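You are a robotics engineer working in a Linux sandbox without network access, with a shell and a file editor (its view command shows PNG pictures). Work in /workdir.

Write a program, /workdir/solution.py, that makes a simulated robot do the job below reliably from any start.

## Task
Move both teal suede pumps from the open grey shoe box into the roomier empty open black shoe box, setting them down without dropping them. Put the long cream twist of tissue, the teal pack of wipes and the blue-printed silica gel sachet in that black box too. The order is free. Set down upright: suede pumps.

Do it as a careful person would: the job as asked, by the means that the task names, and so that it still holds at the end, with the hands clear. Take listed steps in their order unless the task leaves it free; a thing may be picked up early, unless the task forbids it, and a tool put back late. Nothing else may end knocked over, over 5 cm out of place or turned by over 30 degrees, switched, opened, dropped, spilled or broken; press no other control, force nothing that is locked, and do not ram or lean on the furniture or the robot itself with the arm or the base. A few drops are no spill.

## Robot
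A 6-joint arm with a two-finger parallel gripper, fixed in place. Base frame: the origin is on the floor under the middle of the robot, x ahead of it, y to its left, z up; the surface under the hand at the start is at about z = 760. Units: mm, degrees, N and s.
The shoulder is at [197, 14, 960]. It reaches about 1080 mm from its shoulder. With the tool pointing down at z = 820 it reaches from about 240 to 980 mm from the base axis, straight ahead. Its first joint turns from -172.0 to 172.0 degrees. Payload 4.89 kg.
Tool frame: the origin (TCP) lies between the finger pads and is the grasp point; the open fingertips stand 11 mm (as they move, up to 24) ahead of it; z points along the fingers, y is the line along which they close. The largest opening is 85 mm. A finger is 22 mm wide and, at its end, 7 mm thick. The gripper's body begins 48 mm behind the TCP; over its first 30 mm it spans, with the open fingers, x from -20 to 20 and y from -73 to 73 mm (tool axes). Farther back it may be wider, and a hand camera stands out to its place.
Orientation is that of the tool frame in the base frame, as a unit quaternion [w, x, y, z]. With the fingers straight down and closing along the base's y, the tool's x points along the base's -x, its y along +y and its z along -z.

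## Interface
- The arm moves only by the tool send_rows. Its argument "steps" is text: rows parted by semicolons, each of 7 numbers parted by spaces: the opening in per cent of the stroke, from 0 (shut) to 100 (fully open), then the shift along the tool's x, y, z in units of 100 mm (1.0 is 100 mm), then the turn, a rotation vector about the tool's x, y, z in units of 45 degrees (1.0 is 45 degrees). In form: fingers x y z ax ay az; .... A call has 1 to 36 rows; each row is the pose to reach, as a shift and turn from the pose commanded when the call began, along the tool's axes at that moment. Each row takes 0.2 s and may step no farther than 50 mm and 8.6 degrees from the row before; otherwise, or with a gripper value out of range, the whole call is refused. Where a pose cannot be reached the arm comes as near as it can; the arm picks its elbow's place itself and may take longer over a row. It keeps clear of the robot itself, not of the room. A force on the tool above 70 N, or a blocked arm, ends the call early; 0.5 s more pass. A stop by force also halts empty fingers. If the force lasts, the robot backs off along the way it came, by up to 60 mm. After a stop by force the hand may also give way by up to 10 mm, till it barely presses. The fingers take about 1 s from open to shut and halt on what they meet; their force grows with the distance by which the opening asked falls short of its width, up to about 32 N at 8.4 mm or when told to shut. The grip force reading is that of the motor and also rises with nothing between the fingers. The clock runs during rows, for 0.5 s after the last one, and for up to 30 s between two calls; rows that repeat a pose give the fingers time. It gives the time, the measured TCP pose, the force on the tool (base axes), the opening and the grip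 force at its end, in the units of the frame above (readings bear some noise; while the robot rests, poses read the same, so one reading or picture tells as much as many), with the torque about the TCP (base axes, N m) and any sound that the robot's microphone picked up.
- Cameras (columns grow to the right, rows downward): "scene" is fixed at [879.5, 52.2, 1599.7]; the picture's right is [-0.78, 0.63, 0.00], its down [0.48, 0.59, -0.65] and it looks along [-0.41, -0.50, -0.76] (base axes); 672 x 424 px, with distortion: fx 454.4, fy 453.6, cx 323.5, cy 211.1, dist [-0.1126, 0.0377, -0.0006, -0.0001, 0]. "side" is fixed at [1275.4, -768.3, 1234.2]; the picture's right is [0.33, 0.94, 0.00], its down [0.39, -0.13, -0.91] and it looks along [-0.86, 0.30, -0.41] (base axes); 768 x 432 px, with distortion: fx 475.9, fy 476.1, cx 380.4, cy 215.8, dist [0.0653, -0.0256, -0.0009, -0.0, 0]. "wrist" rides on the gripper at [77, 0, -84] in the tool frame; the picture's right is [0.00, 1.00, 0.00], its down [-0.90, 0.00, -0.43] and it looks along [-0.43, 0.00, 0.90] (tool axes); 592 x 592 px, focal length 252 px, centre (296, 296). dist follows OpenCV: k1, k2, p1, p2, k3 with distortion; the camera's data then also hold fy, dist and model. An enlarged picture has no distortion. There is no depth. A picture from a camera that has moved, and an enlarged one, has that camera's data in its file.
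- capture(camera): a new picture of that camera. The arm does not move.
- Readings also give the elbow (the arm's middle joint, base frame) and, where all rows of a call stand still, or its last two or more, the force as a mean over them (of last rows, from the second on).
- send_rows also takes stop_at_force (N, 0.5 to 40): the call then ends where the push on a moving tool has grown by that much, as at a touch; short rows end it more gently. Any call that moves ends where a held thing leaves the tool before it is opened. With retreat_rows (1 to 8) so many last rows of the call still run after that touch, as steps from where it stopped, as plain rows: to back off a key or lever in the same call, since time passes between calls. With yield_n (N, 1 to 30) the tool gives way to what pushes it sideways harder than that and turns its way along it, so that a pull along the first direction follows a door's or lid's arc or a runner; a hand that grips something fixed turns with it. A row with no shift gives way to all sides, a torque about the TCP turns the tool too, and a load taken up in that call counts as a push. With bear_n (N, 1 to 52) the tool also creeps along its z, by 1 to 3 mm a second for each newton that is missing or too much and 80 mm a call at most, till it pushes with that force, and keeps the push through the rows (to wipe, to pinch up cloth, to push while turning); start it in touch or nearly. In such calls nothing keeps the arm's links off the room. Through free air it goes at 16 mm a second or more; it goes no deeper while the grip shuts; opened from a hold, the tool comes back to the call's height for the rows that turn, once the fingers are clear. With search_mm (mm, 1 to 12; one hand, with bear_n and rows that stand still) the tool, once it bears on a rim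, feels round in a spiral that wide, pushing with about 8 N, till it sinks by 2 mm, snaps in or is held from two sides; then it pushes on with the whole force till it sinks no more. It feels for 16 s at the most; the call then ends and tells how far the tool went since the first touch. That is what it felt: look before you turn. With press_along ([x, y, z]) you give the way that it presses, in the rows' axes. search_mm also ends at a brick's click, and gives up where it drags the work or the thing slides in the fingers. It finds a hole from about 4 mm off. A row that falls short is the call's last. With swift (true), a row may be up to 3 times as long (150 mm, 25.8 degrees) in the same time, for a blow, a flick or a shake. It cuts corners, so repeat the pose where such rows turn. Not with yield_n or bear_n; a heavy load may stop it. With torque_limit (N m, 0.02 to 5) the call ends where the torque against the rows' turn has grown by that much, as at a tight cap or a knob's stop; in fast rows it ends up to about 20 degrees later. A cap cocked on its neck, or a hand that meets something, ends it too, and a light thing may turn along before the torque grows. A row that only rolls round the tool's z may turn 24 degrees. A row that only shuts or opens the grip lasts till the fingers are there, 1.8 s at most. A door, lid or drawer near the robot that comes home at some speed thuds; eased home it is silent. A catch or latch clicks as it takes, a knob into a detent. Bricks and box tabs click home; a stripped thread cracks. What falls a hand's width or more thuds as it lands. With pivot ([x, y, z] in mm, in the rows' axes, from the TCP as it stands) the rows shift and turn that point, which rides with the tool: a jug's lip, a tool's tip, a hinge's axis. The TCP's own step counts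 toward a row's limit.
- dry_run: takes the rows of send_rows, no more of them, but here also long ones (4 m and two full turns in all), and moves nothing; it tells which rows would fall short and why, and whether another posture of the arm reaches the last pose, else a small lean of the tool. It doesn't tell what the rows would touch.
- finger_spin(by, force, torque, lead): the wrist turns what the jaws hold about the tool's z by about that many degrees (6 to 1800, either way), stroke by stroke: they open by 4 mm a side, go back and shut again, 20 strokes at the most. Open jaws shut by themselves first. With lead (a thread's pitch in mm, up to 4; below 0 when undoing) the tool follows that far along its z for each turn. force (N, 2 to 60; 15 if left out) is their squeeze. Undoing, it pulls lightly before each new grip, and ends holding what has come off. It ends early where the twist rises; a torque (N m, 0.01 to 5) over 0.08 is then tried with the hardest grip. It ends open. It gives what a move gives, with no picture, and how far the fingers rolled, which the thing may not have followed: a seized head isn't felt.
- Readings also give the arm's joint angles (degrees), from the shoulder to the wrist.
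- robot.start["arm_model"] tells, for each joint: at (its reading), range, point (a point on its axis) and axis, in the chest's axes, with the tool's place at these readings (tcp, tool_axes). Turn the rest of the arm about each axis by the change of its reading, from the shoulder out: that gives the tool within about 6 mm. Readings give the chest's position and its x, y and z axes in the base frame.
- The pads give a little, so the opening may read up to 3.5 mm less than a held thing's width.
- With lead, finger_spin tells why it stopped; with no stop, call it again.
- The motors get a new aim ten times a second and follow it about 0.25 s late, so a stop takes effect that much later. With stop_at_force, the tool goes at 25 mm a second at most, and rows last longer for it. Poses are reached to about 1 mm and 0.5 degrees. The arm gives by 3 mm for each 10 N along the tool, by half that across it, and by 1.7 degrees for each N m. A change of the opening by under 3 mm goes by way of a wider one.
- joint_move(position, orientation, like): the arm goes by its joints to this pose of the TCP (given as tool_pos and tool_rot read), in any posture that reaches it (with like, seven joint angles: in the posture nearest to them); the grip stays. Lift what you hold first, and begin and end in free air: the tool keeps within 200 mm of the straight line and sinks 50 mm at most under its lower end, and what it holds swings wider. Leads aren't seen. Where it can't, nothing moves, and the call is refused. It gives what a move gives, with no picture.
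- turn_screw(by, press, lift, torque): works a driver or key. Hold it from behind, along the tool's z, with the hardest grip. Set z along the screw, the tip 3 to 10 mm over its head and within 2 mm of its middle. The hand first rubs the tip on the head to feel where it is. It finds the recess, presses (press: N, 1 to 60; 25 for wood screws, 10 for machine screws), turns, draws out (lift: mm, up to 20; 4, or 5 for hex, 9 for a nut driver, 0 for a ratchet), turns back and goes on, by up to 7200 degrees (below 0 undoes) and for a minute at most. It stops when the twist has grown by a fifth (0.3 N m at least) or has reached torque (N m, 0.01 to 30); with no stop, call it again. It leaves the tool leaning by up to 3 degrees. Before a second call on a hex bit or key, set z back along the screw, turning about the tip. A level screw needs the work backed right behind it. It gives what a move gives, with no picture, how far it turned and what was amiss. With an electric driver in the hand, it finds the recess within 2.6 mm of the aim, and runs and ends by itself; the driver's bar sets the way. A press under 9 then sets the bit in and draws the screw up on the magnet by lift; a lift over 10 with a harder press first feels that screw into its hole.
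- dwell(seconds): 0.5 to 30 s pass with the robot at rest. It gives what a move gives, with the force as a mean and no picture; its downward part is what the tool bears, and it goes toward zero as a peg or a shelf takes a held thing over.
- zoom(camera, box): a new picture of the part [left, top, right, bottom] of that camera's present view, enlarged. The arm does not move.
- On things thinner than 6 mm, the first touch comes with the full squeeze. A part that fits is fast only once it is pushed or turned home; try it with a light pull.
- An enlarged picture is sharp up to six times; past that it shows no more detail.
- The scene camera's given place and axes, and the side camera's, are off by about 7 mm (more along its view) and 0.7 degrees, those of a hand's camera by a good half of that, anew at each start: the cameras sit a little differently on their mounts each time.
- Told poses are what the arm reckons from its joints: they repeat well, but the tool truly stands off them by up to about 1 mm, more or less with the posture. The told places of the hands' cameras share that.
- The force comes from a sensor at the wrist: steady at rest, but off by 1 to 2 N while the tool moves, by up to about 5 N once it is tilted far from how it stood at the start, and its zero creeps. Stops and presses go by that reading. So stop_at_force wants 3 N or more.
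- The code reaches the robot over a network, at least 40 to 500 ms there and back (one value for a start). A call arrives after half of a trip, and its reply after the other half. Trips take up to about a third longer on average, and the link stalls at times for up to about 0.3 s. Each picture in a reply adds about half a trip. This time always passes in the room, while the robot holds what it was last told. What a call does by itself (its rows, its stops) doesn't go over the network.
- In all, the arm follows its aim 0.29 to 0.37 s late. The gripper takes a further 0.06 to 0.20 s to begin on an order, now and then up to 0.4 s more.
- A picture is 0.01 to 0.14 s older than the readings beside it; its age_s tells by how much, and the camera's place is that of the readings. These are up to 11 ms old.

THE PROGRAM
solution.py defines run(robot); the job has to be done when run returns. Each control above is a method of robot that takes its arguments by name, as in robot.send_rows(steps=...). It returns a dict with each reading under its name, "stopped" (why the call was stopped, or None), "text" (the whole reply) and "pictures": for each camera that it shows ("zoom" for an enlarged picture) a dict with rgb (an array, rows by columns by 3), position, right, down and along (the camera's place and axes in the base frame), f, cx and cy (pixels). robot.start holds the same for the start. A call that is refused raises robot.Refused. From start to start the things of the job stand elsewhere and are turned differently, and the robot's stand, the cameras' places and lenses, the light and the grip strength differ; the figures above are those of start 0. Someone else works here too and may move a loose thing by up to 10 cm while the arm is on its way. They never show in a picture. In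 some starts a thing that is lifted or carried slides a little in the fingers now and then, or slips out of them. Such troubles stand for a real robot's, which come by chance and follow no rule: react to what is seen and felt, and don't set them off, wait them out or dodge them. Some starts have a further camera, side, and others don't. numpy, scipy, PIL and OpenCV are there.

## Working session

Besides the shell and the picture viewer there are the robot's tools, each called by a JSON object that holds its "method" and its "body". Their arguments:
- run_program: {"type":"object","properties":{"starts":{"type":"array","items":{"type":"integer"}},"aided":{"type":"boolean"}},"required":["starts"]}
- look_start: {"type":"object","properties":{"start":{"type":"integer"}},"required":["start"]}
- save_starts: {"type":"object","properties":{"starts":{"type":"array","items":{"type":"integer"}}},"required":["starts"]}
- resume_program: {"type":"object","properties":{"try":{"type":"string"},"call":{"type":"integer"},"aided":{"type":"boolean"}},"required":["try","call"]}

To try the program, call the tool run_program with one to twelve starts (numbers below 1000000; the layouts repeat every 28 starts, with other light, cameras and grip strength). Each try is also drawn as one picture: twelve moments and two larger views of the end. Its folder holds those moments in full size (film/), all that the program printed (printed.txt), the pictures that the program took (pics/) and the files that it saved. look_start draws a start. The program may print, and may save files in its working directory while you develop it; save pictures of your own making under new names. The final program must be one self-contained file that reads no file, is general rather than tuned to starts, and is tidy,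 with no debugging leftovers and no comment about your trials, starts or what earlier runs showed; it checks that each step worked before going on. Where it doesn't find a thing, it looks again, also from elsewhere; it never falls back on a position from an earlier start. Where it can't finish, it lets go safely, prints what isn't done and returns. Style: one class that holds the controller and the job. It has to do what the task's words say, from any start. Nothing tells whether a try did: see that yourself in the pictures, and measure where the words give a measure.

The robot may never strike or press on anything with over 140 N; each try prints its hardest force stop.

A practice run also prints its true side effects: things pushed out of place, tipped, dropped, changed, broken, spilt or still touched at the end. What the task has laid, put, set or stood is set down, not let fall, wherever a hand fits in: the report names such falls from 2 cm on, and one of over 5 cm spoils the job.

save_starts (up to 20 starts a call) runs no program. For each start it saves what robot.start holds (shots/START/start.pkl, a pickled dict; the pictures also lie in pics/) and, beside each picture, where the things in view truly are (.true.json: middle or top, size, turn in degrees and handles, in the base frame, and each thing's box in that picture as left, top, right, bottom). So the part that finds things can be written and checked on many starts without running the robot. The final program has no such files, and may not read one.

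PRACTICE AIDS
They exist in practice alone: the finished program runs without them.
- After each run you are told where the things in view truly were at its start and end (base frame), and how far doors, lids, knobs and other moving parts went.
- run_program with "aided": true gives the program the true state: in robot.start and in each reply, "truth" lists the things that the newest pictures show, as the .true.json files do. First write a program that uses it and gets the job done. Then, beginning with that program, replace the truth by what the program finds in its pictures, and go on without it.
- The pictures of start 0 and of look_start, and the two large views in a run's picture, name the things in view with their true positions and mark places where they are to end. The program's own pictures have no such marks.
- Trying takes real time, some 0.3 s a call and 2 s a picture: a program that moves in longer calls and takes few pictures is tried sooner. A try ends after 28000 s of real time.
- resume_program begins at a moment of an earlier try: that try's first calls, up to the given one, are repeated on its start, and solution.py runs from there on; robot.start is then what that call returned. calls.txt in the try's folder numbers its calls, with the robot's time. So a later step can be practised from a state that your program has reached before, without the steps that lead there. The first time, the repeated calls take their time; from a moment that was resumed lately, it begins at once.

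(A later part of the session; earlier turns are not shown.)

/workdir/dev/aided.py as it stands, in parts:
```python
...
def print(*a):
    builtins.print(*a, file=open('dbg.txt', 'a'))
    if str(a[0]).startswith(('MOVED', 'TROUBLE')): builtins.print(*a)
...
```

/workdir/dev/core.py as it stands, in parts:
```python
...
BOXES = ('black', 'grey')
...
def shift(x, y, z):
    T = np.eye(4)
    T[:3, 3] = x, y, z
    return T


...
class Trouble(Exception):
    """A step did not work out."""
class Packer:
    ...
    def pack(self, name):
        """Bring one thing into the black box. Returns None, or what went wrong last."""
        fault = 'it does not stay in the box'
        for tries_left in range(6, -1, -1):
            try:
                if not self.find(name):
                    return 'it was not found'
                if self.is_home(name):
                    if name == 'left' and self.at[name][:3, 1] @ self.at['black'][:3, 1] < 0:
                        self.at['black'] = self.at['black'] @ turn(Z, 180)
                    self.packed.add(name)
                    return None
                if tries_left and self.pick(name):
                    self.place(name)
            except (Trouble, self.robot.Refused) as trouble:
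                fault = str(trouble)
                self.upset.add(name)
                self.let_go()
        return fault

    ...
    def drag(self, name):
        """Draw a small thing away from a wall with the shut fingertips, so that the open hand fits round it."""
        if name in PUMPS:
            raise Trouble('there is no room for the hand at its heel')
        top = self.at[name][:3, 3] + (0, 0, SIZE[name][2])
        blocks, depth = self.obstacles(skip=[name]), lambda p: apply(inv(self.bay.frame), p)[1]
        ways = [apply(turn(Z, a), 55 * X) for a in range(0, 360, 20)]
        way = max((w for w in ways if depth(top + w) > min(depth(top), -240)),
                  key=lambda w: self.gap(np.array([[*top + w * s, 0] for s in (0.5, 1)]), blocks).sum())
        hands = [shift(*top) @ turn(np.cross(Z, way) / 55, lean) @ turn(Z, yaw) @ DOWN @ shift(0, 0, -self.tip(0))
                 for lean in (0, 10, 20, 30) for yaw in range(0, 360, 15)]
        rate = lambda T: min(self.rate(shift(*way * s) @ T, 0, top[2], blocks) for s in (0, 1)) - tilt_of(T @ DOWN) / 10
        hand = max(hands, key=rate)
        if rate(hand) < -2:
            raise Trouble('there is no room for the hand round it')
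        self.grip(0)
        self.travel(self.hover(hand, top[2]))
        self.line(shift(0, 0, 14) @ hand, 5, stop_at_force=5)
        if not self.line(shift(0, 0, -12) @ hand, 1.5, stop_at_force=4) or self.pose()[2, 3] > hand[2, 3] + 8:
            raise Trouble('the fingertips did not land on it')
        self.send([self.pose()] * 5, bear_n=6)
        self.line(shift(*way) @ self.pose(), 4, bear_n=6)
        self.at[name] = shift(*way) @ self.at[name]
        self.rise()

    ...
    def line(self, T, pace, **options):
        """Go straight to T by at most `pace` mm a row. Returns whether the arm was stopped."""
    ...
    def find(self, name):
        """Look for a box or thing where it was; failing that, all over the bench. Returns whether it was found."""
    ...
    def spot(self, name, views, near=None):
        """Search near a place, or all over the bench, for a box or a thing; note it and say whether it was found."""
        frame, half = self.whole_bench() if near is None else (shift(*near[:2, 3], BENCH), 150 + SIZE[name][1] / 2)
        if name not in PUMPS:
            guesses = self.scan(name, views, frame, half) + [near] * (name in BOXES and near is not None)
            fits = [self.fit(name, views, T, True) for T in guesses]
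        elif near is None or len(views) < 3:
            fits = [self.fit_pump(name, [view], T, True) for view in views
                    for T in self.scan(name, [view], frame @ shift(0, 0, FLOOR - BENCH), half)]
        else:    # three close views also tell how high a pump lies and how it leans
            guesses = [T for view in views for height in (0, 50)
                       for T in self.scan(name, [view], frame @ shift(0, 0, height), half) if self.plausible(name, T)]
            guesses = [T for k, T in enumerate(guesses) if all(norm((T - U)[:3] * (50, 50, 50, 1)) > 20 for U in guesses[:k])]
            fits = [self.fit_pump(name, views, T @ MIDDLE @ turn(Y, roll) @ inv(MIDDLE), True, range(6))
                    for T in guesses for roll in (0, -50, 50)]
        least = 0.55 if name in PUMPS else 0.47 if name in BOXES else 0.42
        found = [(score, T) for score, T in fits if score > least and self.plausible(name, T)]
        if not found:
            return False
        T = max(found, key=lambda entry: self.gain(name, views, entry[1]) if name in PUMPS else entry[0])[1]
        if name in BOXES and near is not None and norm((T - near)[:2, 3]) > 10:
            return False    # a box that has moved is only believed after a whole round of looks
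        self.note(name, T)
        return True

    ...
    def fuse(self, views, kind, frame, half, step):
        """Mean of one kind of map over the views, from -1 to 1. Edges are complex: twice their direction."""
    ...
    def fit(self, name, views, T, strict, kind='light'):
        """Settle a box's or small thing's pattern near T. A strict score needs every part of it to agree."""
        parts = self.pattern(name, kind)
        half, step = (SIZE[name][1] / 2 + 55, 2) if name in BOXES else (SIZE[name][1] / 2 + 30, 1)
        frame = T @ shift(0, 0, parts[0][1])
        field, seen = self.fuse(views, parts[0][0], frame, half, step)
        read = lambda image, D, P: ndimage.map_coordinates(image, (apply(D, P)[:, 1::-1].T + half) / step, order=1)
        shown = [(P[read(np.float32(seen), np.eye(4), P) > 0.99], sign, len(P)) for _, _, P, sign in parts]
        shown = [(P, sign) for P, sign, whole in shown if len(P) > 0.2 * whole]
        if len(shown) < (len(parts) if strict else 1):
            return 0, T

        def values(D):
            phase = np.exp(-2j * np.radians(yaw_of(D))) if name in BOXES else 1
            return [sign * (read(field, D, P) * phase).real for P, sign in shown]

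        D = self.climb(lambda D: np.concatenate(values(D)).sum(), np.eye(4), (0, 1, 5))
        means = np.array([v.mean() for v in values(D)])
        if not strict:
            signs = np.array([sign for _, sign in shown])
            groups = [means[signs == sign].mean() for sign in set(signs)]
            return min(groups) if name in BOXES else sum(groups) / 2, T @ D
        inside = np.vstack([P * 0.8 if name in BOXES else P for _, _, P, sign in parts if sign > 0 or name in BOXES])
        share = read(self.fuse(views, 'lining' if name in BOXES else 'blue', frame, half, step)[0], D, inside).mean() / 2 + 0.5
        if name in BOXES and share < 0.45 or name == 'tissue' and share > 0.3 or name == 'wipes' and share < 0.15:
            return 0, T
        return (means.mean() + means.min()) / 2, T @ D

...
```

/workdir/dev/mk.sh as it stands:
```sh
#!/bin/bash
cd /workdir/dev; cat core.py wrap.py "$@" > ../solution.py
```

{"method": "run_program", "body": {"starts": [867426,381735,419572,357348,137485,154167,372821,808690,145626,188825,394690,609102]}}

```text
start 867426: the program ran to its end; ended at 283 s after 101 calls; force stops 0; side effects: none; picture: runs/022_start867426/film.png
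truly, at the start (base frame, mm): left suede pump middle [572.0, -668.0, 803.0], turned 52.0 degrees; black shoe box top [704.0, -480.0, 762.0], turned -133.0 degrees; right suede pump middle [542.0, -718.0, 803.0], turned -128.0 degrees; tissue twist middle [366.0, -292.0, 777.0], turned 29.0 degrees; leather pump box middle [704.0, -480.0, 809.0], turned -133.0 degrees; sealed wipes pack middle [321.0, -471.0, 773.0], turned -81.0 degrees; silica gel sachet middle [664.0, -104.0, 762.0], turned 145.0 degrees
truly, at the end (base frame, mm): left suede pump middle [731.0, -452.0, 803.0], turned 45.0 degrees; black shoe box top [704.0, -479.0, 762.0], turned -133.0 degrees; right suede pump middle [677.0, -508.0, 803.0], turned -133.0 degrees; tissue twist middle [751.0, -478.0, 810.0], turned -45.0 degrees; leather pump box middle [704.0, -479.0, 809.0], turned -133.0 degrees; sealed wipes pack middle [684.0, -502.0, 801.0], turned -134.0 degrees; silica gel sachet middle [760.0, -486.0, 764.0], turned 47.0 degrees; bottle cap middle [813.0, -694.0, 877.0], turned -135.0 degrees; shoe box middle [558.0, -693.0, 809.0], turned -132.0 degrees; polishing rag middle [713.0, -681.0, 764.0], its own corners [[636.0, -642.0, 766.0], [675.0, -603.0, 766.0], [781.0, -720.0, 784.0], [747.0, -752.0, 772.0]], 34% lying open; small bottle middle [813.0, -694.0, 821.0], turned -135.0 degrees; tape roll middle [813.0, -694.0, 782.0], turned -135.0 degrees; pen middle [882.0, -609.0, 764.0], turned -137.0 degrees; cotton pad middle [792.0, -788.0, 786.0], its own corners [[785.0, -768.0, 783.0], [771.0, -795.0, 794.0], [798.0, -809.0, 787.0], [815.0, -780.0, 778.0]], 100% lying open; polish tin lid middle [747.0, -808.0, 781.0], turned -135.0 degrees; shoe box lid middle [923.0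, -282.0, 909.0], turned -136.0 degrees
Done: all five things lie in the black box and the pumps stand upright.

start 381735: the program ran to its end; ended at 287 s after 99 calls; force stops 0; side effects: none; picture: runs/022_start381735/film.png
truly, at the start (base frame, mm): left suede pump middle [536.0, -633.0, 803.0], turned 52.0 degrees; black shoe box top [742.0, -389.0, 762.0], turned -137.0 degrees; right suede pump middle [506.0, -682.0, 803.0], turned -128.0 degrees; tissue twist middle [323.0, -466.0, 777.0], turned -171.0 degrees; leather pump box middle [742.0, -389.0, 809.0], turned -137.0 degrees; sealed wipes pack middle [537.0, -55.0, 773.0], turned 175.0 degrees; silica gel sachet middle [443.0, -384.0, 762.0], turned 25.0 degrees; shoe box lid middle [888.0, -247.0, 909.0], turned -136.0 degrees; shoe box middle [888.0, -247.0, 893.0], turned -135.0 degrees
truly, at the end (base frame, mm): left suede pump middle [768.0, -365.0, 803.0], turned 43.0 degrees; black shoe box top [742.0, -388.0, 762.0], turned -137.0 degrees; right suede pump middle [710.0, -417.0, 803.0], turned -140.0 degrees; tissue twist middle [786.0, -391.0, 810.0], turned 125.0 degrees; leather pump box middle [742.0, -388.0, 809.0], turned -137.0 degrees; sealed wipes pack middle [720.0, -408.0, 801.0], turned -138.0 degrees; silica gel sachet middle [679.0, -383.0, 764.0], turned 132.0 degrees; bottle cap middle [778.0, -659.0, 877.0], turned -135.0 degrees; shoe box lid middle [888.0, -247.0, 909.0], turned -136.0 degrees; shoe box middle [888.0, -247.0, 893.0], turned -135.0 degrees; small bottle middle [778.0, -659.0, 821.0], turned -135.0 degrees; polishing rag middle [678.0, -645.0, 764.0], its own corners [[601.0, -606.0, 766.0], [639.0, -568.0, 766.0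], [746.0, -684.0, 784.0], [712.0, -717.0, 772.0]], 34% lying open; pen middle [847.0, -573.0, 764.0], turned -137.0 degrees; shoe box lid middle [887.0, -244.0, 819.0], turned -136.0 degrees; tape roll middle [778.0, -659.0, 782.0], turned -135.0 degrees; hang tag middle [943.0, -515.0, 789.0], turned -178.0 degrees
Done: all five things lie in the black box and the pumps stand upright.

start 419572: the program ran to its end; ended at 277 s after 101 calls; force stops 0; side effects: none; picture: runs/022_start419572/film.png
truly, at the start (base frame, mm): left suede pump middle [572.0, -668.0, 803.0], turned 52.0 degrees; black shoe box top [777.0, -425.0, 762.0], turned -137.0 degrees; right suede pump middle [542.0, -718.0, 803.0], turned -128.0 degrees; tissue twist middle [207.0, -525.0, 777.0], turned -130.0 degrees; leather pump box middle [777.0, -425.0, 809.0], turned -137.0 degrees; sealed wipes pack middle [485.0, -263.0, 773.0], turned -3.0 degrees; silica gel sachet middle [530.0, -119.0, 762.0], turned 171.0 degrees; shoe box lid middle [320.0, -874.0, 1088.0], turned -135.0 degrees; packed size 39 shoe box middle [320.0, -874.0, 1073.0], turned -135.0 degrees; shoe box lid middle [311.0, -880.0, 998.0], turned -135.0 degrees; shoe box middle [311.0, -880.0, 983.0], turned -135.0 degrees; shoe box middle [556.0, -694.0, 809.0], turned -131.0 degrees; shoe box lid middle [310.0, -884.0, 909.0], turned -135.0 degrees
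truly, at the end (base frame, mm): left suede pump middle [808.0, -400.0, 803.0], turned 40.0 degrees; black shoe box top [777.0, -424.0, 762.0], turned -137.0 degrees; right suede pump middle [751.0, -450.0, 803.0], turned -136.0 degrees; tissue twist middle [823.0, -429.0, 810.0], turned -52.0 degrees; leather pump box middle [777.0, -424.0, 809.0], turned -137.0 degrees; sealed wipes pack middle [756.0, -447.0, 801.0], turned 45.0 degrees; silica gel sachet middle [714.0, -421.0, 764.0], turned -48.0 degrees; bottle cap middle [813.0, -694.0, 877.0], turned -135.0 degrees; shoe box lid middle [923.0, -282.0, 909.0], turned -136.0 degrees; shoe box middle [923.0, -282.0, 893.0], turned -135.0 degrees; small bottle middle [813.0, -694.0, 821.0], turned -135.0 degrees; polishing rag middle [713.0, -681.0, 764.0], its own corners [[636.0, -642.0, 766.0], [675.0, -603.0, 766.0], [781.0, -720.0, 784.0], [747.0, -752.0, 772.0]], 34% lying open; pen middle [882.0, -609.0, 764.0], turned -137.0 degrees; tape roll middle [813.0, -694.0, 782.0], turned -135.0 degrees; shoe box lid middle [923.0, -279.0, 819.0], turned -136.0 degrees; hang tag middle [978.0, -550.0, 789.0], turned -178.0 degrees
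Done: all five things lie in the black box and the pumps stand upright.

start 357348: the program ran to its end; ended at 279 s after 99 calls; force stops 0; side effects: none; picture: runs/022_start357348/film.png
truly, at the start (base frame, mm): left suede pump middle [607.0, -703.0, 803.0], turned 52.0 degrees; black shoe box top [813.0, -460.0, 762.0], turned -137.0 degrees; right suede pump middle [577.0, -753.0, 803.0], turned -128.0 degrees; tissue twist middle [528.0, -408.0, 777.0], turned 138.0 degrees; leather pump box middle [813.0, -460.0, 809.0], turned -137.0 degrees; sealed wipes pack middle [533.0, -240.0, 773.0], turned -19.0 degrees; silica gel sachet middle [715.0, -91.0, 762.0], turned -32.0 degrees
truly, at the end (base frame, mm): left suede pump middle [846.0, -433.0, 803.0], turned 38.0 degrees; black shoe box top [813.0, -459.0, 762.0], turned -137.0 degrees; right suede pump middle [786.0, -485.0, 803.0], turned -137.0 degrees; tissue twist middle [862.0, -461.0, 810.0], turned 126.0 degrees; leather pump box middle [813.0, -459.0, 809.0], turned -137.0 degrees; sealed wipes pack middle [793.0, -480.0, 801.0], turned 46.0 degrees; bottle cap middle [849.0, -730.0, 877.0], turned -135.0 degrees; shoe box lid middle [959.0, -317.0, 909.0], turned -136.0 degrees; shoe box middle [958.0, -317.0, 893.0], turned -135.0 degrees; small bottle middle [849.0, -730.0, 821.0], turned -135.0 degrees; polishing rag middle [749.0, -716.0, 764.0], its own corners [[672.0, -677.0, 766.0], [710.0, -638.0, 766.0], [816.0, -755.0, 784.0], [783.0, -788.0, 772.0]], 34% lying open; shoe box lid middle [958.0, -314.0, 819.0], turned -136.0 degrees; pen middle [918.0, -644.0, 764.0], turned -137.0 degrees; tape roll middle [849.0, -730.0, 782.0], turned -135.0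 degrees; shoe box middle [594.0, -728.0, 809.0], turned -132.0 degrees; hang tag middle [1013.0, -585.0, 789.0], turned -178.0 degrees
Done: all five things lie in the black box and the pumps stand upright.

start 137485: the program ran to its end; ended at 351 s after 129 calls; force stops 0; side effects: none; picture: runs/022_start137485/film.png
truly, at the start (base frame, mm): left suede pump middle [607.0, -633.0, 803.0], turned 52.0 degrees; black shoe box top [813.0, -389.0, 762.0], turned -137.0 degrees; right suede pump middle [577.0, -682.0, 803.0], turned -128.0 degrees; tissue twist middle [475.0, -258.0, 777.0], turned -142.0 degrees; leather pump box middle [813.0, -389.0, 809.0], turned -137.0 degrees; sealed wipes pack middle [592.0, -93.0, 773.0], turned 128.0 degrees; silica gel sachet middle [631.0, -297.0, 762.0], turned -85.0 degrees; shoe box lid middle [356.0, -839.0, 1088.0], turned -135.0 degrees; packed size 39 shoe box middle [355.0, -839.0, 1073.0], turned -135.0 degrees; shoe box lid middle [347.0, -845.0, 998.0], turned -135.0 degrees
truly, at the end (base frame, mm): left suede pump middle [799.0, -417.0, 803.0], turned 39.0 degrees; black shoe box top [768.0, -442.0, 762.0], turned -138.0 degrees; right suede pump middle [743.0, -467.0, 803.0], turned -136.0 degrees; tissue twist middle [818.0, -447.0, 811.0], turned -50.0 degrees; leather pump box middle [768.0, -442.0, 809.0], turned -138.0 degrees; sealed wipes pack middle [747.0, -465.0, 801.0], turned -138.0 degrees; silica gel sachet middle [706.0, -438.0, 764.0], turned 42.0 degrees; shoe box lid middle [959.0, -247.0, 909.0], turned -136.0 degrees; shoe box middle [958.0, -247.0, 893.0], turned -135.0 degrees; shoe box lid middle [958.0, -244.0, 819.0], turned -136.0 degrees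; bottle cap middle [849.0, -659.0, 877.0], turned -135.0 degrees; shoe box middle [958.0, -244.0, 804.0], turned -136.0 degrees; touch-up crayon middle [1067.0, -451.0, 815.0], turned -147.0 degrees; hang tag middle [1013.0, -515.0, 789.0], turned -178.0 degrees; shoe box lid middle [1098.0, -105.0, 998.0], turned -135.0 degrees; pen middle [918.0, -573.0, 764.0], turned -137.0 degrees
Done: all five things lie in the black box and the pumps stand upright.

start 154167: the program ran to its end; ended at 287 s after 99 calls; force stops 0; side effects: none; picture: runs/022_start154167/film.png
truly, at the start (base frame, mm): left suede pump middle [572.0, -668.0, 803.0], turned 52.0 degrees; black shoe box top [710.0, -434.0, 762.0], turned 40.0 degrees; right suede pump middle [542.0, -718.0, 803.0], turned -128.0 degrees; tissue twist middle [308.0, -348.0, 777.0], turned 61.0 degrees; leather pump box middle [710.0, -434.0, 809.0], turned 40.0 degrees; sealed wipes pack middle [463.0, -249.0, 773.0], turned -63.0 degrees; silica gel sachet middle [715.0, -85.0, 762.0], turned 7.0 degrees; shoe box lid middle [320.0, -874.0, 1088.0], turned -135.0 degrees; packed size 39 shoe box middle [320.0, -874.0, 1073.0], turned -135.0 degrees; shoe box lid middle [311.0, -880.0, 998.0], turned -135.0 degrees; shoe box middle [311.0, -880.0, 983.0], turned -135.0 degrees; shoe box middle [556.0, -694.0, 809.0], turned -131.0 degrees; shoe box lid middle [310.0, -884.0, 909.0], turned -135.0 degrees
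truly, at the end (base frame, mm): left suede pump middle [742.0, -409.0, 803.0], turned 38.0 degrees; black shoe box top [710.0, -433.0, 762.0], turned 40.0 degrees; right suede pump middle [681.0, -458.0, 803.0], turned -141.0 degrees; tissue twist middle [758.0, -439.0, 810.0], turned 127.0 degrees; leather pump box middle [710.0, -433.0, 809.0], turned 40.0 degrees; sealed wipes pack middle [689.0, -453.0, 801.0], turned 44.0 degrees; silica gel sachet middle [649.0, -425.0, 764.0], turned 130.0 degrees; shoe box lid middle [923.0, -282.0, 909.0], turned -136.0 degrees; shoe box middle [923.0, -282.0, 893.0], turned -135.0 degrees; shoe box lid middle [923.0, -279.0, 819.0], turned -136.0 degrees; shoe box middle [923.0, -279.0, 804.0], turned -136.0 degrees; bottle cap middle [813.0, -694.0, 877.0], turned -135.0 degrees; touch-up crayon middle [1032.0, -486.0, 815.0], turned -147.0 degrees; hang tag middle [978.0, -550.0, 789.0], turned -178.0 degrees; pen middle [882.0, -609.0, 764.0], turned -137.0 degrees; shoe box lid middle [1062.0, -141.0, 998.0], turned -135.0 degrees
Done: all five things lie in the black box and the pumps stand upright.

start 372821: the program ran to its end; ended at 300 s after 111 calls; force stops 0; side effects: none; picture: runs/022_start372821/film.png
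truly, at the start (base frame, mm): left suede pump middle [537.0, -703.0, 803.0], turned 52.0 degrees; black shoe box top [634.0, -452.0, 762.0], turned -42.0 degrees; right suede pump middle [506.0, -753.0, 803.0], turned -128.0 degrees; tissue twist middle [194.0, -552.0, 777.0], turned -130.0 degrees; leather pump box middle [634.0, -452.0, 809.0], turned -42.0 degrees; sealed wipes pack middle [425.0, -382.0, 773.0], turned -99.0 degrees; silica gel sachet middle [636.0, -177.0, 762.0], turned 64.0 degrees; shoe box lid middle [888.0, -317.0, 909.0], turned -136.0 degrees; shoe box middle [888.0, -317.0, 893.0], turned -135.0 degrees; shoe box lid middle [888.0, -314.0, 819.0], turned -136.0 degrees
truly, at the end (base frame, mm): left suede pump middle [664.0, -480.0, 803.0], turned -44.0 degrees; black shoe box top [636.0, -451.0, 762.0], turned -41.0 degrees; right suede pump middle [607.0, -426.0, 803.0], turned 138.0 degrees; tissue twist middle [638.0, -502.0, 810.0], turned -132.0 degrees; leather pump box middle [636.0, -451.0, 809.0], turned -41.0 degrees; sealed wipes pack middle [613.0, -433.0, 801.0], turned -37.0 degrees; silica gel sachet middle [640.0, -396.0, 764.0], turned 138.0 degrees; bottle cap middle [778.0, -730.0, 877.0], turned -135.0 degrees; shoe box lid middle [888.0, -317.0, 909.0], turned -136.0 degrees; shoe box middle [888.0, -317.0, 893.0], turned -135.0 degrees; small bottle middle [778.0, -730.0, 821.0], turned -135.0 degrees; shoe box lid middle [888.0, -314.0, 819.0], turned -136.0 degrees; pen middle [847.0, -644.0, 764.0], turned -137.0 degrees; polishing rag middle [678.0, -716.0, 764.0], its own corners [[601.0, -677.0, 766.0], [639.0, -638.0, 766.0], [746.0, -755.0, 784.0], [712.0, -788.0, 772.0]], 34% lying open; tape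 roll middle [778.0, -730.0, 782.0], turned -135.0 degrees; hang tag middle [943.0, -585.0, 789.0], turned -178.0 degrees
Done: all five things lie in the black box and the pumps stand upright.

start 808690: the program ran to its end; ended at 291 s after 99 calls; force stops 0; side effects: none; picture: runs/022_start808690/film.png
truly, at the start (base frame, mm): left suede pump middle [607.0, -633.0, 803.0], turned 52.0 degrees; black shoe box top [813.0, -389.0, 762.0], turned -137.0 degrees; right suede pump middle [577.0, -682.0, 803.0], turned -128.0 degrees; tissue twist middle [270.0, -510.0, 777.0], turned -131.0 degrees; leather pump box middle [813.0, -389.0, 809.0], turned -137.0 degrees; sealed wipes pack middle [579.0, -271.0, 773.0], turned 50.0 degrees; silica gel sachet middle [769.0, -51.0, 762.0], turned 56.0 degrees; shoe box lid middle [356.0, -839.0, 1088.0], turned -135.0 degrees; packed size 39 shoe box middle [355.0, -839.0, 1073.0], turned -135.0 degrees; shoe box lid middle [347.0, -845.0, 998.0], turned -135.0 degrees; shoe box middle [347.0, -845.0, 983.0], turned -135.0 degrees; shoe box lid middle [345.0, -848.0, 909.0], turned -135.0 degrees; shoe box middle [345.0, -848.0, 893.0], turned -135.0 degrees
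truly, at the end (base frame, mm): left suede pump middle [844.0, -363.0, 803.0], turned 39.0 degrees; black shoe box top [813.0, -389.0, 762.0], turned -137.0 degrees; right suede pump middle [786.0, -414.0, 803.0], turned -137.0 degrees; tissue twist middle [861.0, -392.0, 810.0], turned -50.0 degrees; leather pump box middle [813.0, -389.0, 809.0], turned -137.0 degrees; sealed wipes pack middle [793.0, -410.0, 801.0], turned 46.0 degrees; silica gel sachet middle [750.0, -384.0, 764.0], turned 132.0 degrees; bottle cap middle [849.0, -659.0, 877.0], turned -135.0 degrees; shoe box lid middle [959.0, -247.0, 909.0], turned -136.0 degrees; shoe box middle [958.0, -247.0, 893.0], turned -135.0 degrees; small bottle middle [849.0, -659.0, 821.0], turned -135.0 degrees; polishing rag middle [749.0, -645.0, 764.0], its own corners [[672.0, -606.0, 766.0], [710.0, -568.0, 766.0], [816.0, -684.0, 784.0], [783.0, -717.0, 772.0]], 34% lying open; pen middle [918.0, -573.0, 764.0], turned -137.0 degrees; tape roll middle [849.0, -659.0, 782.0], turned -135.0 degrees; shoe box lid middle [958.0, -244.0, 819.0], turned -136.0 degrees; shoe box middle [593.0, -658.0, 809.0], turned -131.0 degrees
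Done: all five things lie in the black box and the pumps stand upright.

start 145626: the program ran to its end; ended at 294 s after 100 calls; force stops 0; side effects: none; picture: runs/022_start145626/film.png
truly, at the start (base frame, mm): left suede pump middle [607.0, -703.0, 803.0], turned 52.0 degrees; black shoe box top [813.0, -460.0, 762.0], turned -137.0 degrees; right suede pump middle [577.0, -753.0, 803.0], turned -128.0 degrees; tissue twist middle [277.0, -598.0, 777.0], turned 54.0 degrees; leather pump box middle [813.0, -460.0, 809.0], turned -137.0 degrees; sealed wipes pack middle [511.0, -355.0, 773.0], turned 161.0 degrees; silica gel sachet middle [451.0, -237.0, 762.0], turned -64.0 degrees
truly, at the end (base frame, mm): left suede pump middle [843.0, -435.0, 803.0], turned 40.0 degrees; black shoe box top [813.0, -460.0, 762.0], turned -137.0 degrees; right suede pump middle [780.0, -488.0, 803.0], turned -140.0 degrees; tissue twist middle [857.0, -463.0, 809.0], turned 123.0 degrees; leather pump box middle [813.0, -460.0, 809.0], turned -137.0 degrees; sealed wipes pack middle [791.0, -480.0, 801.0], turned -139.0 degrees; silica gel sachet middle [748.0, -456.0, 764.0], turned 42.0 degrees; bottle cap middle [849.0, -730.0, 877.0], turned -135.0 degrees; shoe box lid middle [959.0, -317.0, 909.0], turned -136.0 degrees; shoe box middle [958.0, -317.0, 893.0], turned -135.0 degrees; small bottle middle [849.0, -730.0, 821.0], turned -135.0 degrees; polishing rag middle [749.0, -716.0, 764.0], its own corners [[672.0, -677.0, 766.0], [710.0, -638.0, 766.0], [816.0, -755.0, 784.0], [783.0, -788.0, 772.0]], 34% lying open; shoe box lid middle [958.0, -314.0, 819.0], turned -136.0 degrees; pen middle [918.0, -644.0, 764.0], turned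 -137.0 degrees; tape roll middle [849.0, -730.0, 782.0], turned -135.0 degrees; shoe box middle [592.0, -729.0, 809.0], turned -132.0 degrees
Done: all five things lie in the black box and the pumps stand upright.

start 188825: the program ran to its end; ended at 274 s after 99 calls; force stops 0; side effects: none; picture: runs/022_start188825/film.png
truly, at the start (base frame, mm): left suede pump middle [607.0, -633.0, 803.0], turned 52.0 degrees; black shoe box top [813.0, -389.0, 762.0], turned -137.0 degrees; right suede pump middle [577.0, -682.0, 803.0], turned -128.0 degrees; tissue twist middle [264.0, -480.0, 777.0], turned -133.0 degrees; leather pump box middle [813.0, -389.0, 809.0], turned -137.0 degrees; sealed wipes pack middle [567.0, -259.0, 773.0], turned -141.0 degrees; silica gel sachet middle [747.0, -102.0, 762.0], turned -109.0 degrees; shoe box lid middle [356.0, -839.0, 1088.0], turned -135.0 degrees; packed size 39 shoe box middle [355.0, -839.0, 1073.0], turned -135.0 degrees; shoe box lid middle [347.0, -845.0, 998.0], turned -135.0 degrees
truly, at the end (base frame, mm): left suede pump middle [844.0, -363.0, 803.0], turned 40.0 degrees; black shoe box top [812.0, -389.0, 762.0], turned -137.0 degrees; right suede pump middle [783.0, -416.0, 803.0], turned -138.0 degrees; tissue twist middle [862.0, -391.0, 810.0], turned -51.0 degrees; leather pump box middle [812.0, -389.0, 809.0], turned -137.0 degrees; sealed wipes pack middle [792.0, -410.0, 801.0], turned -138.0 degrees; silica gel sachet middle [750.0, -384.0, 764.0], turned -47.0 degrees; bottle cap middle [849.0, -659.0, 877.0], turned -135.0 degrees; shoe box lid middle [959.0, -247.0, 909.0], turned -136.0 degrees; shoe box middle [958.0, -247.0, 893.0], turned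 -135.0 degrees; small bottle middle [849.0, -659.0, 821.0], turned -135.0 degrees; polishing rag middle [749.0, -645.0, 764.0], its own corners [[672.0, -606.0, 766.0], [710.0, -568.0, 766.0], [816.0, -684.0, 784.0], [783.0, -717.0, 772.0]], 34% lying open; pen middle [918.0, -573.0, 764.0], turned -137.0 degrees; shoe box lid middle [958.0, -244.0, 819.0], turned -136.0 degrees; tape roll middle [849.0, -659.0, 782.0], turned -135.0 degrees; shoe box middle [594.0, -657.0, 809.0], turned -132.0 degrees
Done: all five things lie in the black box and the pumps stand upright.

start 394690: the program ran to its end; ended at 275 s after 101 calls; force stops 0; side effects: none; picture: runs/022_start394690/film.png
truly, at the start (base frame, mm): left suede pump middle [537.0, -703.0, 803.0], turned 52.0 degrees; black shoe box top [614.0, -476.0, 762.0], turned 131.0 degrees; right suede pump middle [506.0, -753.0, 803.0], turned -128.0 degrees; tissue twist middle [342.0, -558.0, 777.0], turned 39.0 degrees; leather pump box middle [614.0, -476.0, 809.0], turned 131.0 degrees; sealed wipes pack middle [552.0, -172.0, 773.0], turned -174.0 degrees; silica gel sachet middle [487.0, -223.0, 762.0], turned 14.0 degrees
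truly, at the end (base frame, mm): left suede pump middle [640.0, -508.0, 803.0], turned -52.0 degrees; black shoe box top [615.0, -477.0, 762.0], turned 131.0 degrees; right suede pump middle [594.0, -450.0, 803.0], turned 132.0 degrees; tissue twist middle [613.0, -525.0, 810.0], turned 38.0 degrees; leather pump box middle [615.0, -477.0, 809.0], turned 131.0 degrees; sealed wipes pack middle [595.0, -454.0, 801.0], turned 130.0 degrees; silica gel sachet middle [628.0, -422.0, 764.0], turned -50.0 degrees; bottle cap middle [778.0, -730.0, 877.0], turned -135.0 degrees; small bottle middle [778.0, -730.0, 821.0], turned -135.0 degrees; shoe box lid middle [888.0, -317.0, 909.0], turned -136.0 degrees; polishing rag middle [678.0, -716.0, 764.0], its own corners [[601.0, -677.0, 766.0], [639.0, -638.0, 766.0], [746.0, -755.0, 784.0], [712.0, -788.0, 772.0]], 34% lying open; tape roll middle [778.0, -730.0, 782.0], turned -135.0 degrees; shoe box middle [523.0, -727.0, 809.0], turned -132.0 degrees; pen middle [847.0, -644.0, 764.0], turned -137.0 degrees; shoe box middle [888.0, -317.0, 893.0], turned -135.0 degrees; shoe box lid middle [888.0, -314.0, 819.0], turned -136.0 degrees
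Done: all five things lie in the black box and the pumps stand upright.

start 609102: the program ran to its end; ended at 271 s after 101 calls; force stops 0; side effects: none; picture: runs/022_start609102/film.png
truly, at the start (base frame, mm): left suede pump middle [537.0, -703.0, 803.0], turned 52.0 degrees; black shoe box top [642.0, -451.0, 762.0], turned -36.0 degrees; right suede pump middle [506.0, -753.0, 803.0], turned -128.0 degrees; tissue twist middle [307.0, -591.0, 777.0], turned 22.0 degrees; leather pump box middle [642.0, -451.0, 809.0], turned -36.0 degrees; sealed wipes pack middle [319.0, -401.0, 773.0], turned 114.0 degrees; silica gel sachet middle [385.0, -285.0, 762.0], turned -175.0 degrees
truly, at the end (base frame, mm): left suede pump middle [674.0, -476.0, 803.0], turned -39.0 degrees; black shoe box top [644.0, -451.0, 762.0], turned -36.0 degrees; right suede pump middle [612.0, -427.0, 803.0], turned 142.0 degrees; tissue twist middle [651.0, -499.0, 810.0], turned 52.0 degrees; leather pump box middle [644.0, -451.0, 809.0], turned -36.0 degrees; sealed wipes pack middle [619.0, -434.0, 801.0], turned 143.0 degrees; silica gel sachet middle [644.0, -395.0, 764.0], turned -126.0 degrees; shoe box lid middle [888.0, -317.0, 909.0], turned -136.0 degrees; bottle cap middle [778.0, -730.0, 877.0], turned -135.0 degrees; shoe box middle [888.0, -317.0, 893.0], turned -135.0 degrees; shoe box lid middle [888.0, -314.0, 819.0], turned -136.0 degrees; small bottle middle [778.0, -730.0, 821.0], turned -135.0 degrees; pen middle [847.0, -644.0, 764.0], turned -137.0 degrees; polishing rag middle [678.0, -716.0, 764.0], its own corners [[601.0, -677.0, 766.0], [639.0, -638.0, 766.0], [746.0, -755.0, 784.0], [712.0, -788.0, 772.0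]], 34% lying open; tape roll middle [778.0, -730.0, 782.0], turned -135.0 degrees; hang tag middle [943.0, -585.0, 789.0], turned -178.0 degrees
Done: all five things lie in the black box and the pumps stand upright.
```

View /workdir/runs/022_start137485/film.png

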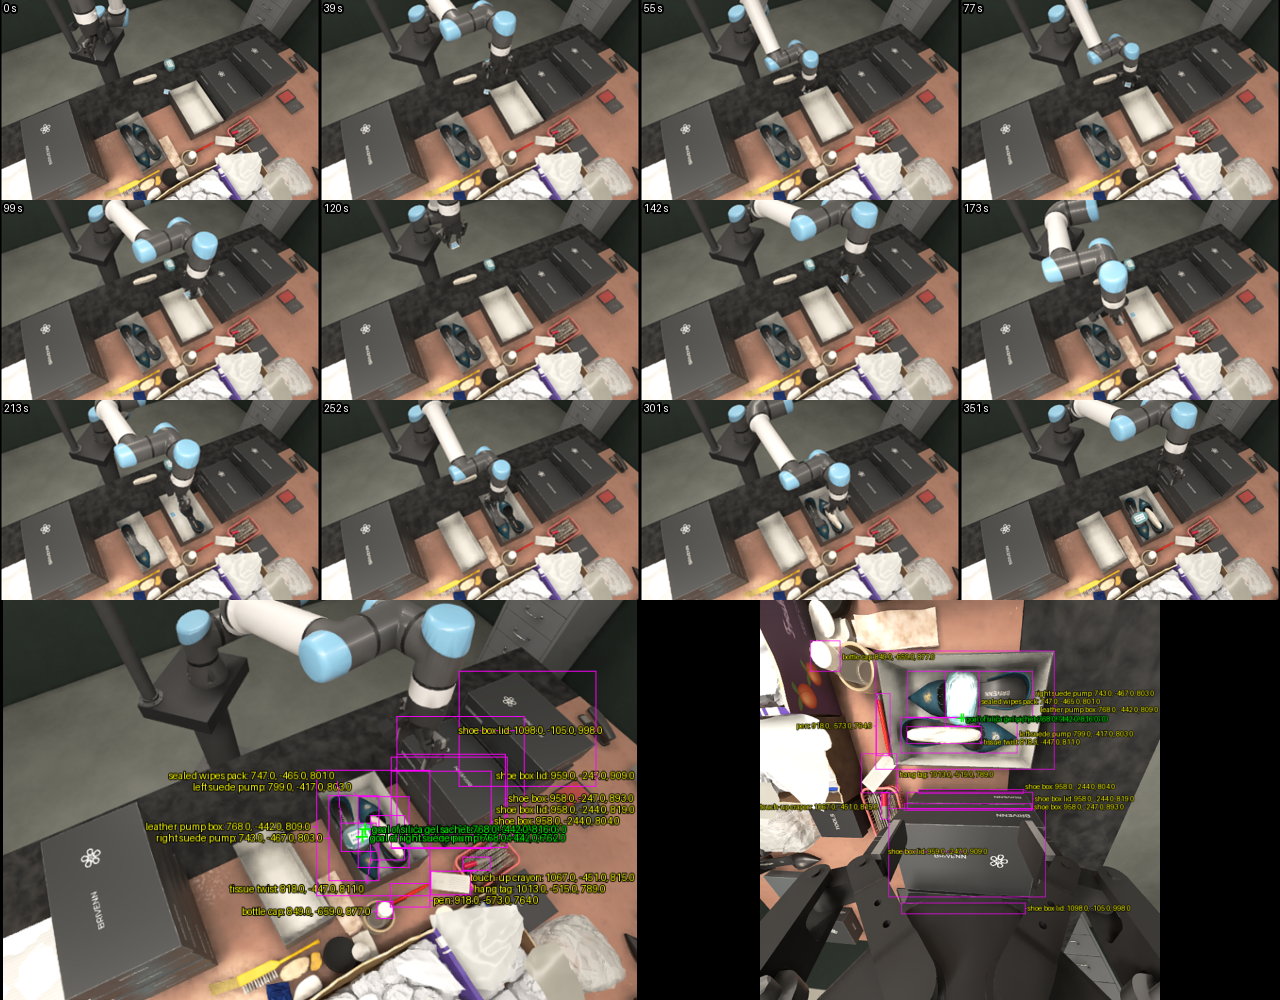

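View /workdir/runs/022_start357348/film.png

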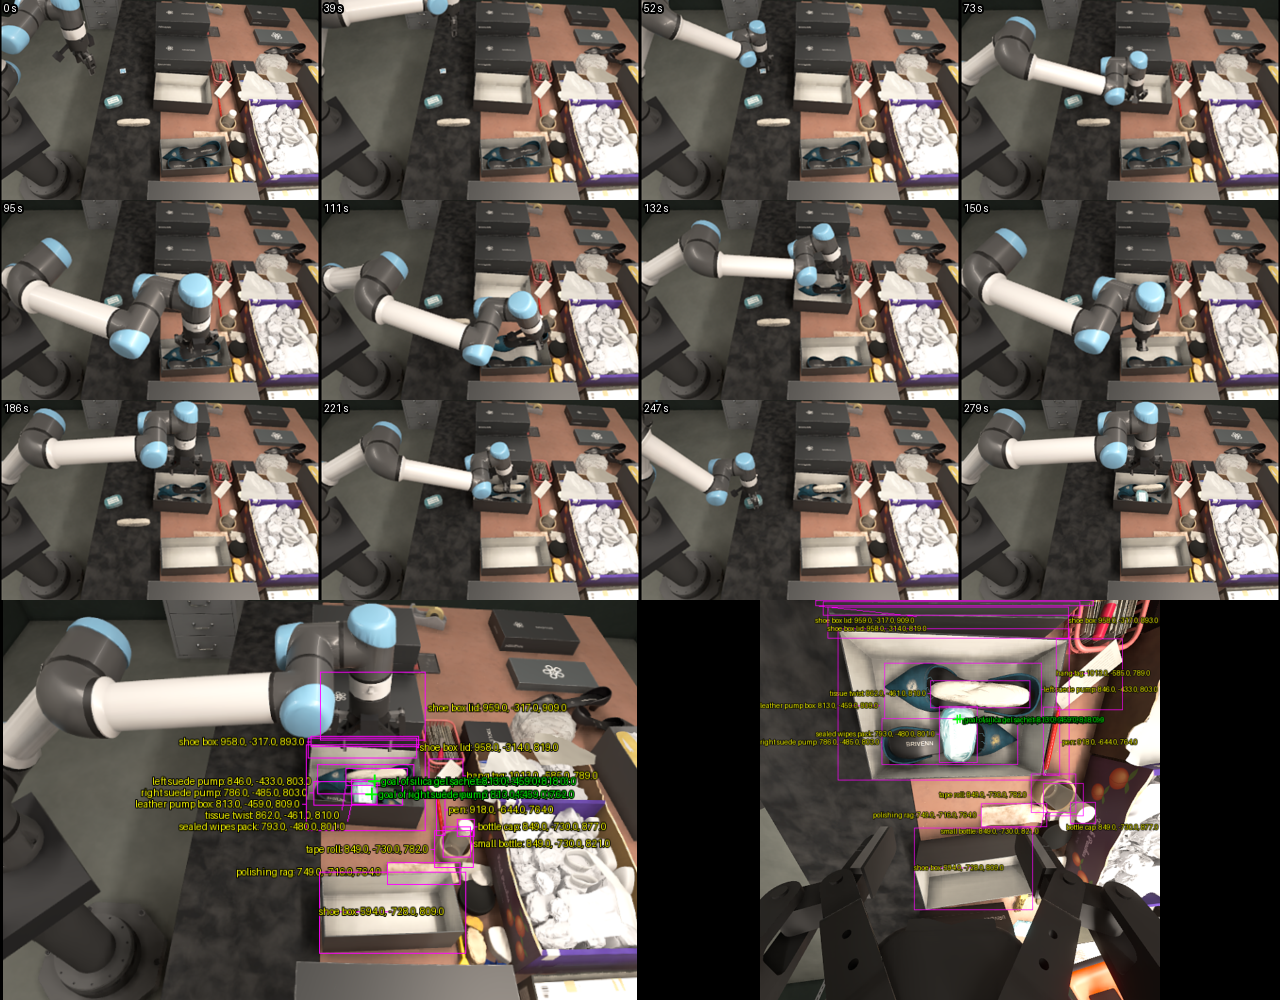

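```bash
cd /workdir; ls runs/022_start137485 runs/022_start137485/pics | head -60; cut -c1-130 runs/022_start137485/calls.txt | head -70
```

```text
runs/022_start137485:
calls.txt
film
film.png
pics
printed.txt
solution.py

runs/022_start137485/pics:
000_scene.json
000_scene.png
000_side.json
000_side.png
000_wrist.json
000_wrist.png
002_wrist.json
002_wrist.png
005_wrist.json
005_wrist.png
007_wrist.json
007_wrist.png
010_wrist.json
010_wrist.png
012_wrist.json
012_wrist.png
015_wrist.json
015_wrist.png
028_wrist.json
028_wrist.png
033_wrist.json
033_wrist.png
043_wrist.json
043_wrist.png
046_wrist.json
046_wrist.png
048_wrist.json
048_wrist.png
051_wrist.json
051_wrist.png
054_wrist.json
054_wrist.png
056_wrist.json
056_wrist.png
059_wrist.json
059_wrist.png
061_wrist.json
061_wrist.png
064_wrist.json
064_wrist.png
067_wrist.json
067_wrist.png
069_wrist.json
069_wrist.png
077_wrist.json
077_wrist.png
079_wrist.json
079_wrist.png
084_wrist.json
084_wrist.png
090_wrist.json
1 2.8 s send_rows
2 2.9 s capture
3 6.5 s send_rows
4 6.6 s capture
5 9.8 s send_rows
6 9.9 s capture
7 15.6 s send_rows
8 15.8 s capture
9 19.9 s send_rows
10 20.0 s capture
11 38.9 s send_rows
12 39.0 s capture
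13 42.3 s send_rows
14 44.5 s send_rows
15 50.3 s send_rows
16 53.5 s send_rows
17 55.3 s send_rows
18 58.9 s send_rows
19 62.1 s send_rows
20 64.2 s send_rows
21 64.3 s capture
22 66.5 s send_rows
23 69.3 s send_rows
24 74.1 s send_rows
25 74.2 s capture
26 77.0 s send_rows
27 79.5 s send_rows
28 80.5 s send_rows
29 82.1 s send_rows
30 85.3 s send_rows
31 90.9 s send_rows
32 91.1 s capture
33 98.6 s send_rows
34 98.8 s capture
35 102.4 s send_rows
36 102.5 s capture
37 105.8 s send_rows
38 105.9 s capture
39 113.2 s send_rows
40 113.3 s capture
41 116.8 s send_rows
42 117.0 s capture
43 119.9 s send_rows
44 120.0 s capture
45 123.3 s send_rows
46 123.5 s capture
47 127.0 s send_rows
48 127.1 s capture
49 141.9 s send_rows
50 142.0 s capture
51 146.4 s send_rows
52 146.6 s capture
53 152.5 s send_rows
54 155.7 s send_rows
55 156.8 s send_rows
56 160.0 s send_rows
57 162.3 s send_rows
58 162.4 s capture
59 167.6 s send_rows
60 167.7 s capture
61 173.2 s send_rows
62 177.2 s send_rows
63 182.0 s send_rows
64 182.1 s capture
65 185.1 s send_rows
66 186.4 s send_rows
67 190.0 s send_rows
68 193.2 s send_rows
69 193.3 s capture
70 201.3 s send_rows
```

```bash
cd /workdir && ls runs/022_start137485/film; ls runs/022_start357348/pics/*wrist.png | xargs -n1 basename | tr '\n' ' '; python - <<'E'
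import cv2,glob,numpy as np
f=sorted(glob.glob('/workdir/runs/022_start137485/film/*'))
a=[cv2.imread(x) for x in f[1:3]]
a=[cv2.resize(x[40:330,230:560],(600,527)) for x in a]
w=sorted(glob.glob('/workdir/runs/022_start357348/pics/*wrist.png'))
b=[cv2.resize(cv2.imread(w[i])[60:420,110:520],(600,527)) for i in (9,-1)]
cv2.imwrite('/workdir/dev/t.png',np.vstack([np.hstack(a),np.hstack(b)]))
E
```

```text
00_0s.png
01_39s.png
02_55s.png
03_77s.png
04_99s.png
05_120s.png
06_142s.png
07_173s.png
08_213s.png
09_252s.png
10_301s.png
11_351s.png
000_wrist.png 002_wrist.png 005_wrist.png 007_wrist.png 010_wrist.png 012_wrist.png 015_wrist.png 020_wrist.png 030_wrist.png 039_wrist.png 041_wrist.png 047_wrist.png 054_wrist.png 062_wrist.png 065_wrist.png 070_wrist.png 076_wrist.png 084_wrist.png 086_wrist.png 091_wrist.png 097_wrist.png 104_wrist.png 107_wrist.png 111_wrist.png 117_wrist.png 125_wrist.png 127_wrist.png 
```

View /workdir/dev/t.png

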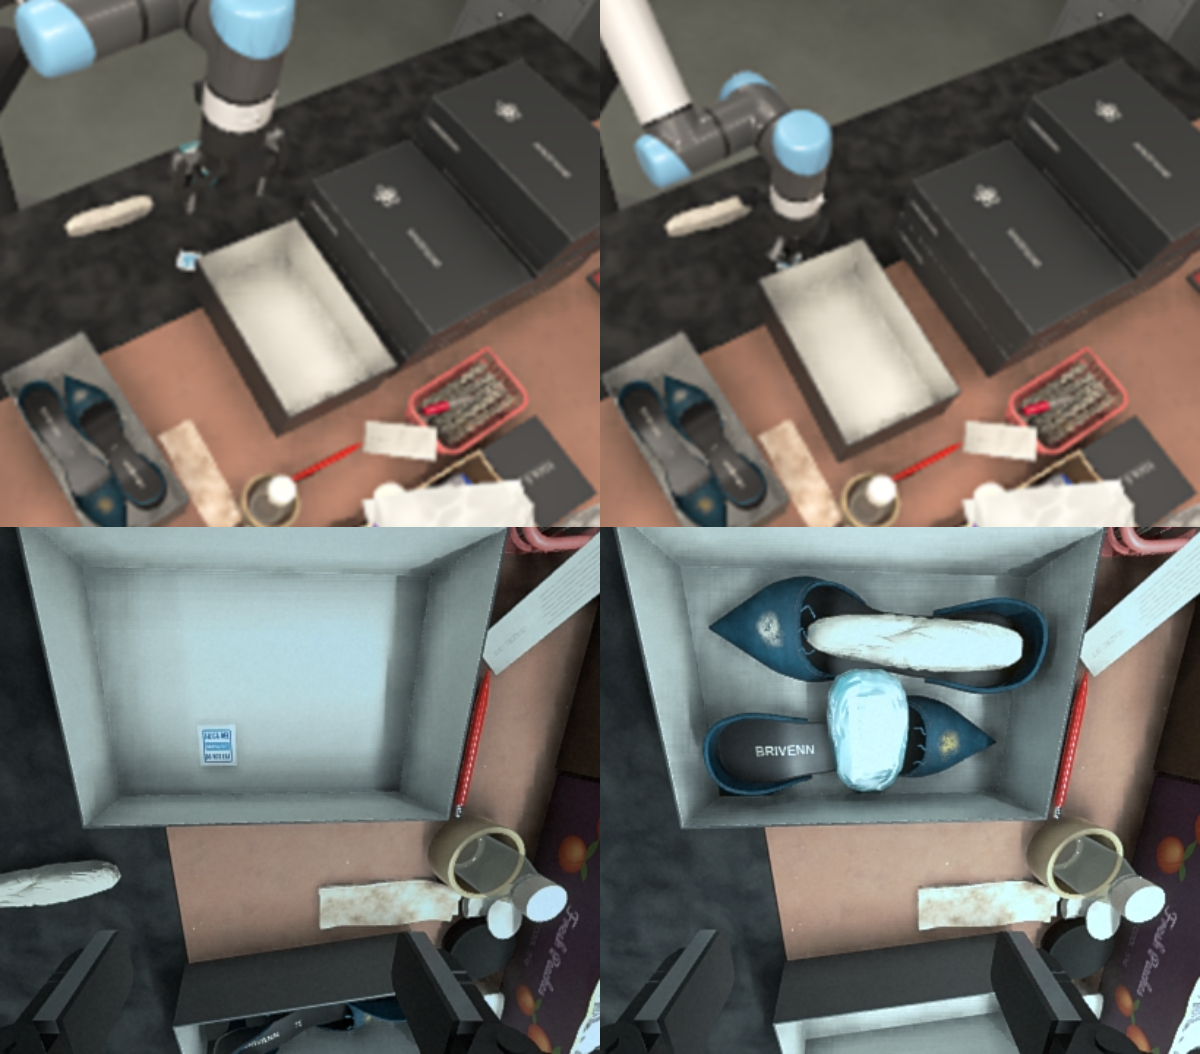

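```bash
cd /workdir/dev && cp core.py /workdir/good_v4.py && python - <<'E'
s=open('core.py').read()
s=s.replace('''            try:
                if not self.find(name):
                    return 'it was not found'
''','''            try:
                if name in self.upset:    # a box that was moved may be what went wrong
                    for box in BOXES:
                        self.find(box)
                if not self.find(name):
                    return 'it was not found'
''')
s=s.replace('''        self.line(shift(0, 0, 14) @ hand, 5, stop_at_force=5)
        if not self.line(shift(0, 0, -12)''','''        if self.line(shift(0, 0, 14) @ hand, 5, stop_at_force=5):
            raise Trouble('something stands in the way of the hand')
        if not self.line(shift(0, 0, -12)''')
s=s.replace('''            guesses = [T for k, T in enumerate(guesses) if all(norm((T - U)[:3] * (50, 50, 50, 1)) > 20 for U in guesses[:k])]
''','''            guesses = [T for k, T in enumerate(guesses)
                       if all(norm((T - U)[:3] * (50, 50, 50, 1)) > 20 for U in guesses[:k])]
''')
s=s.replace('''        share = read(self.fuse(views, 'lining' if name in BOXES else 'blue', frame, half, step)[0], D, inside).mean() / 2 + 0.5
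''','''        colour, _ = self.fuse(views, 'lining' if name in BOXES else 'blue', frame, half, step)
        share = read(colour, D, inside).mean() / 2 + 0.5
''')
open('core.py','w').write(s)
E
diff core_v4.py core.py; ./mk.sh; python - <<'E'
import random
random.seed(78)
print([l+28*random.randrange(200,35000) for l in [5,23]*5+[4,24]])
E
```

```text
145a146,148
>                 if name in self.upset:    # a box that was moved may be what went wrong
>                     for box in BOXES:
>                         self.find(box)
291c294,295
<         self.line(shift(0, 0, 14) @ hand, 5, stop_at_force=5)
---
>         if self.line(shift(0, 0, 14) @ hand, 5, stop_at_force=5):
>             raise Trouble('something stands in the way of the hand')
734c738,739
<             guesses = [T for k, T in enumerate(guesses) if all(norm((T - U)[:3] * (50, 50, 50, 1)) > 20 for U in guesses[:k])]
---
>             guesses = [T for k, T in enumerate(guesses)
>                        if all(norm((T - U)[:3] * (50, 50, 50, 1)) > 20 for U in guesses[:k])]
891c896,897
<         share = read(self.fuse(views, 'lining' if name in BOXES else 'blue', frame, half, step)[0], D, inside).mean() / 2 + 0.5
---
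>         colour, _ = self.fuse(views, 'lining' if name in BOXES else 'blue', frame, half, step)
>         share = read(colour, D, inside).mean() / 2 + 0.5
[349949, 181799, 556477, 477843, 790025, 68259, 275861, 740931, 351853, 870179, 700732, 22872]
```

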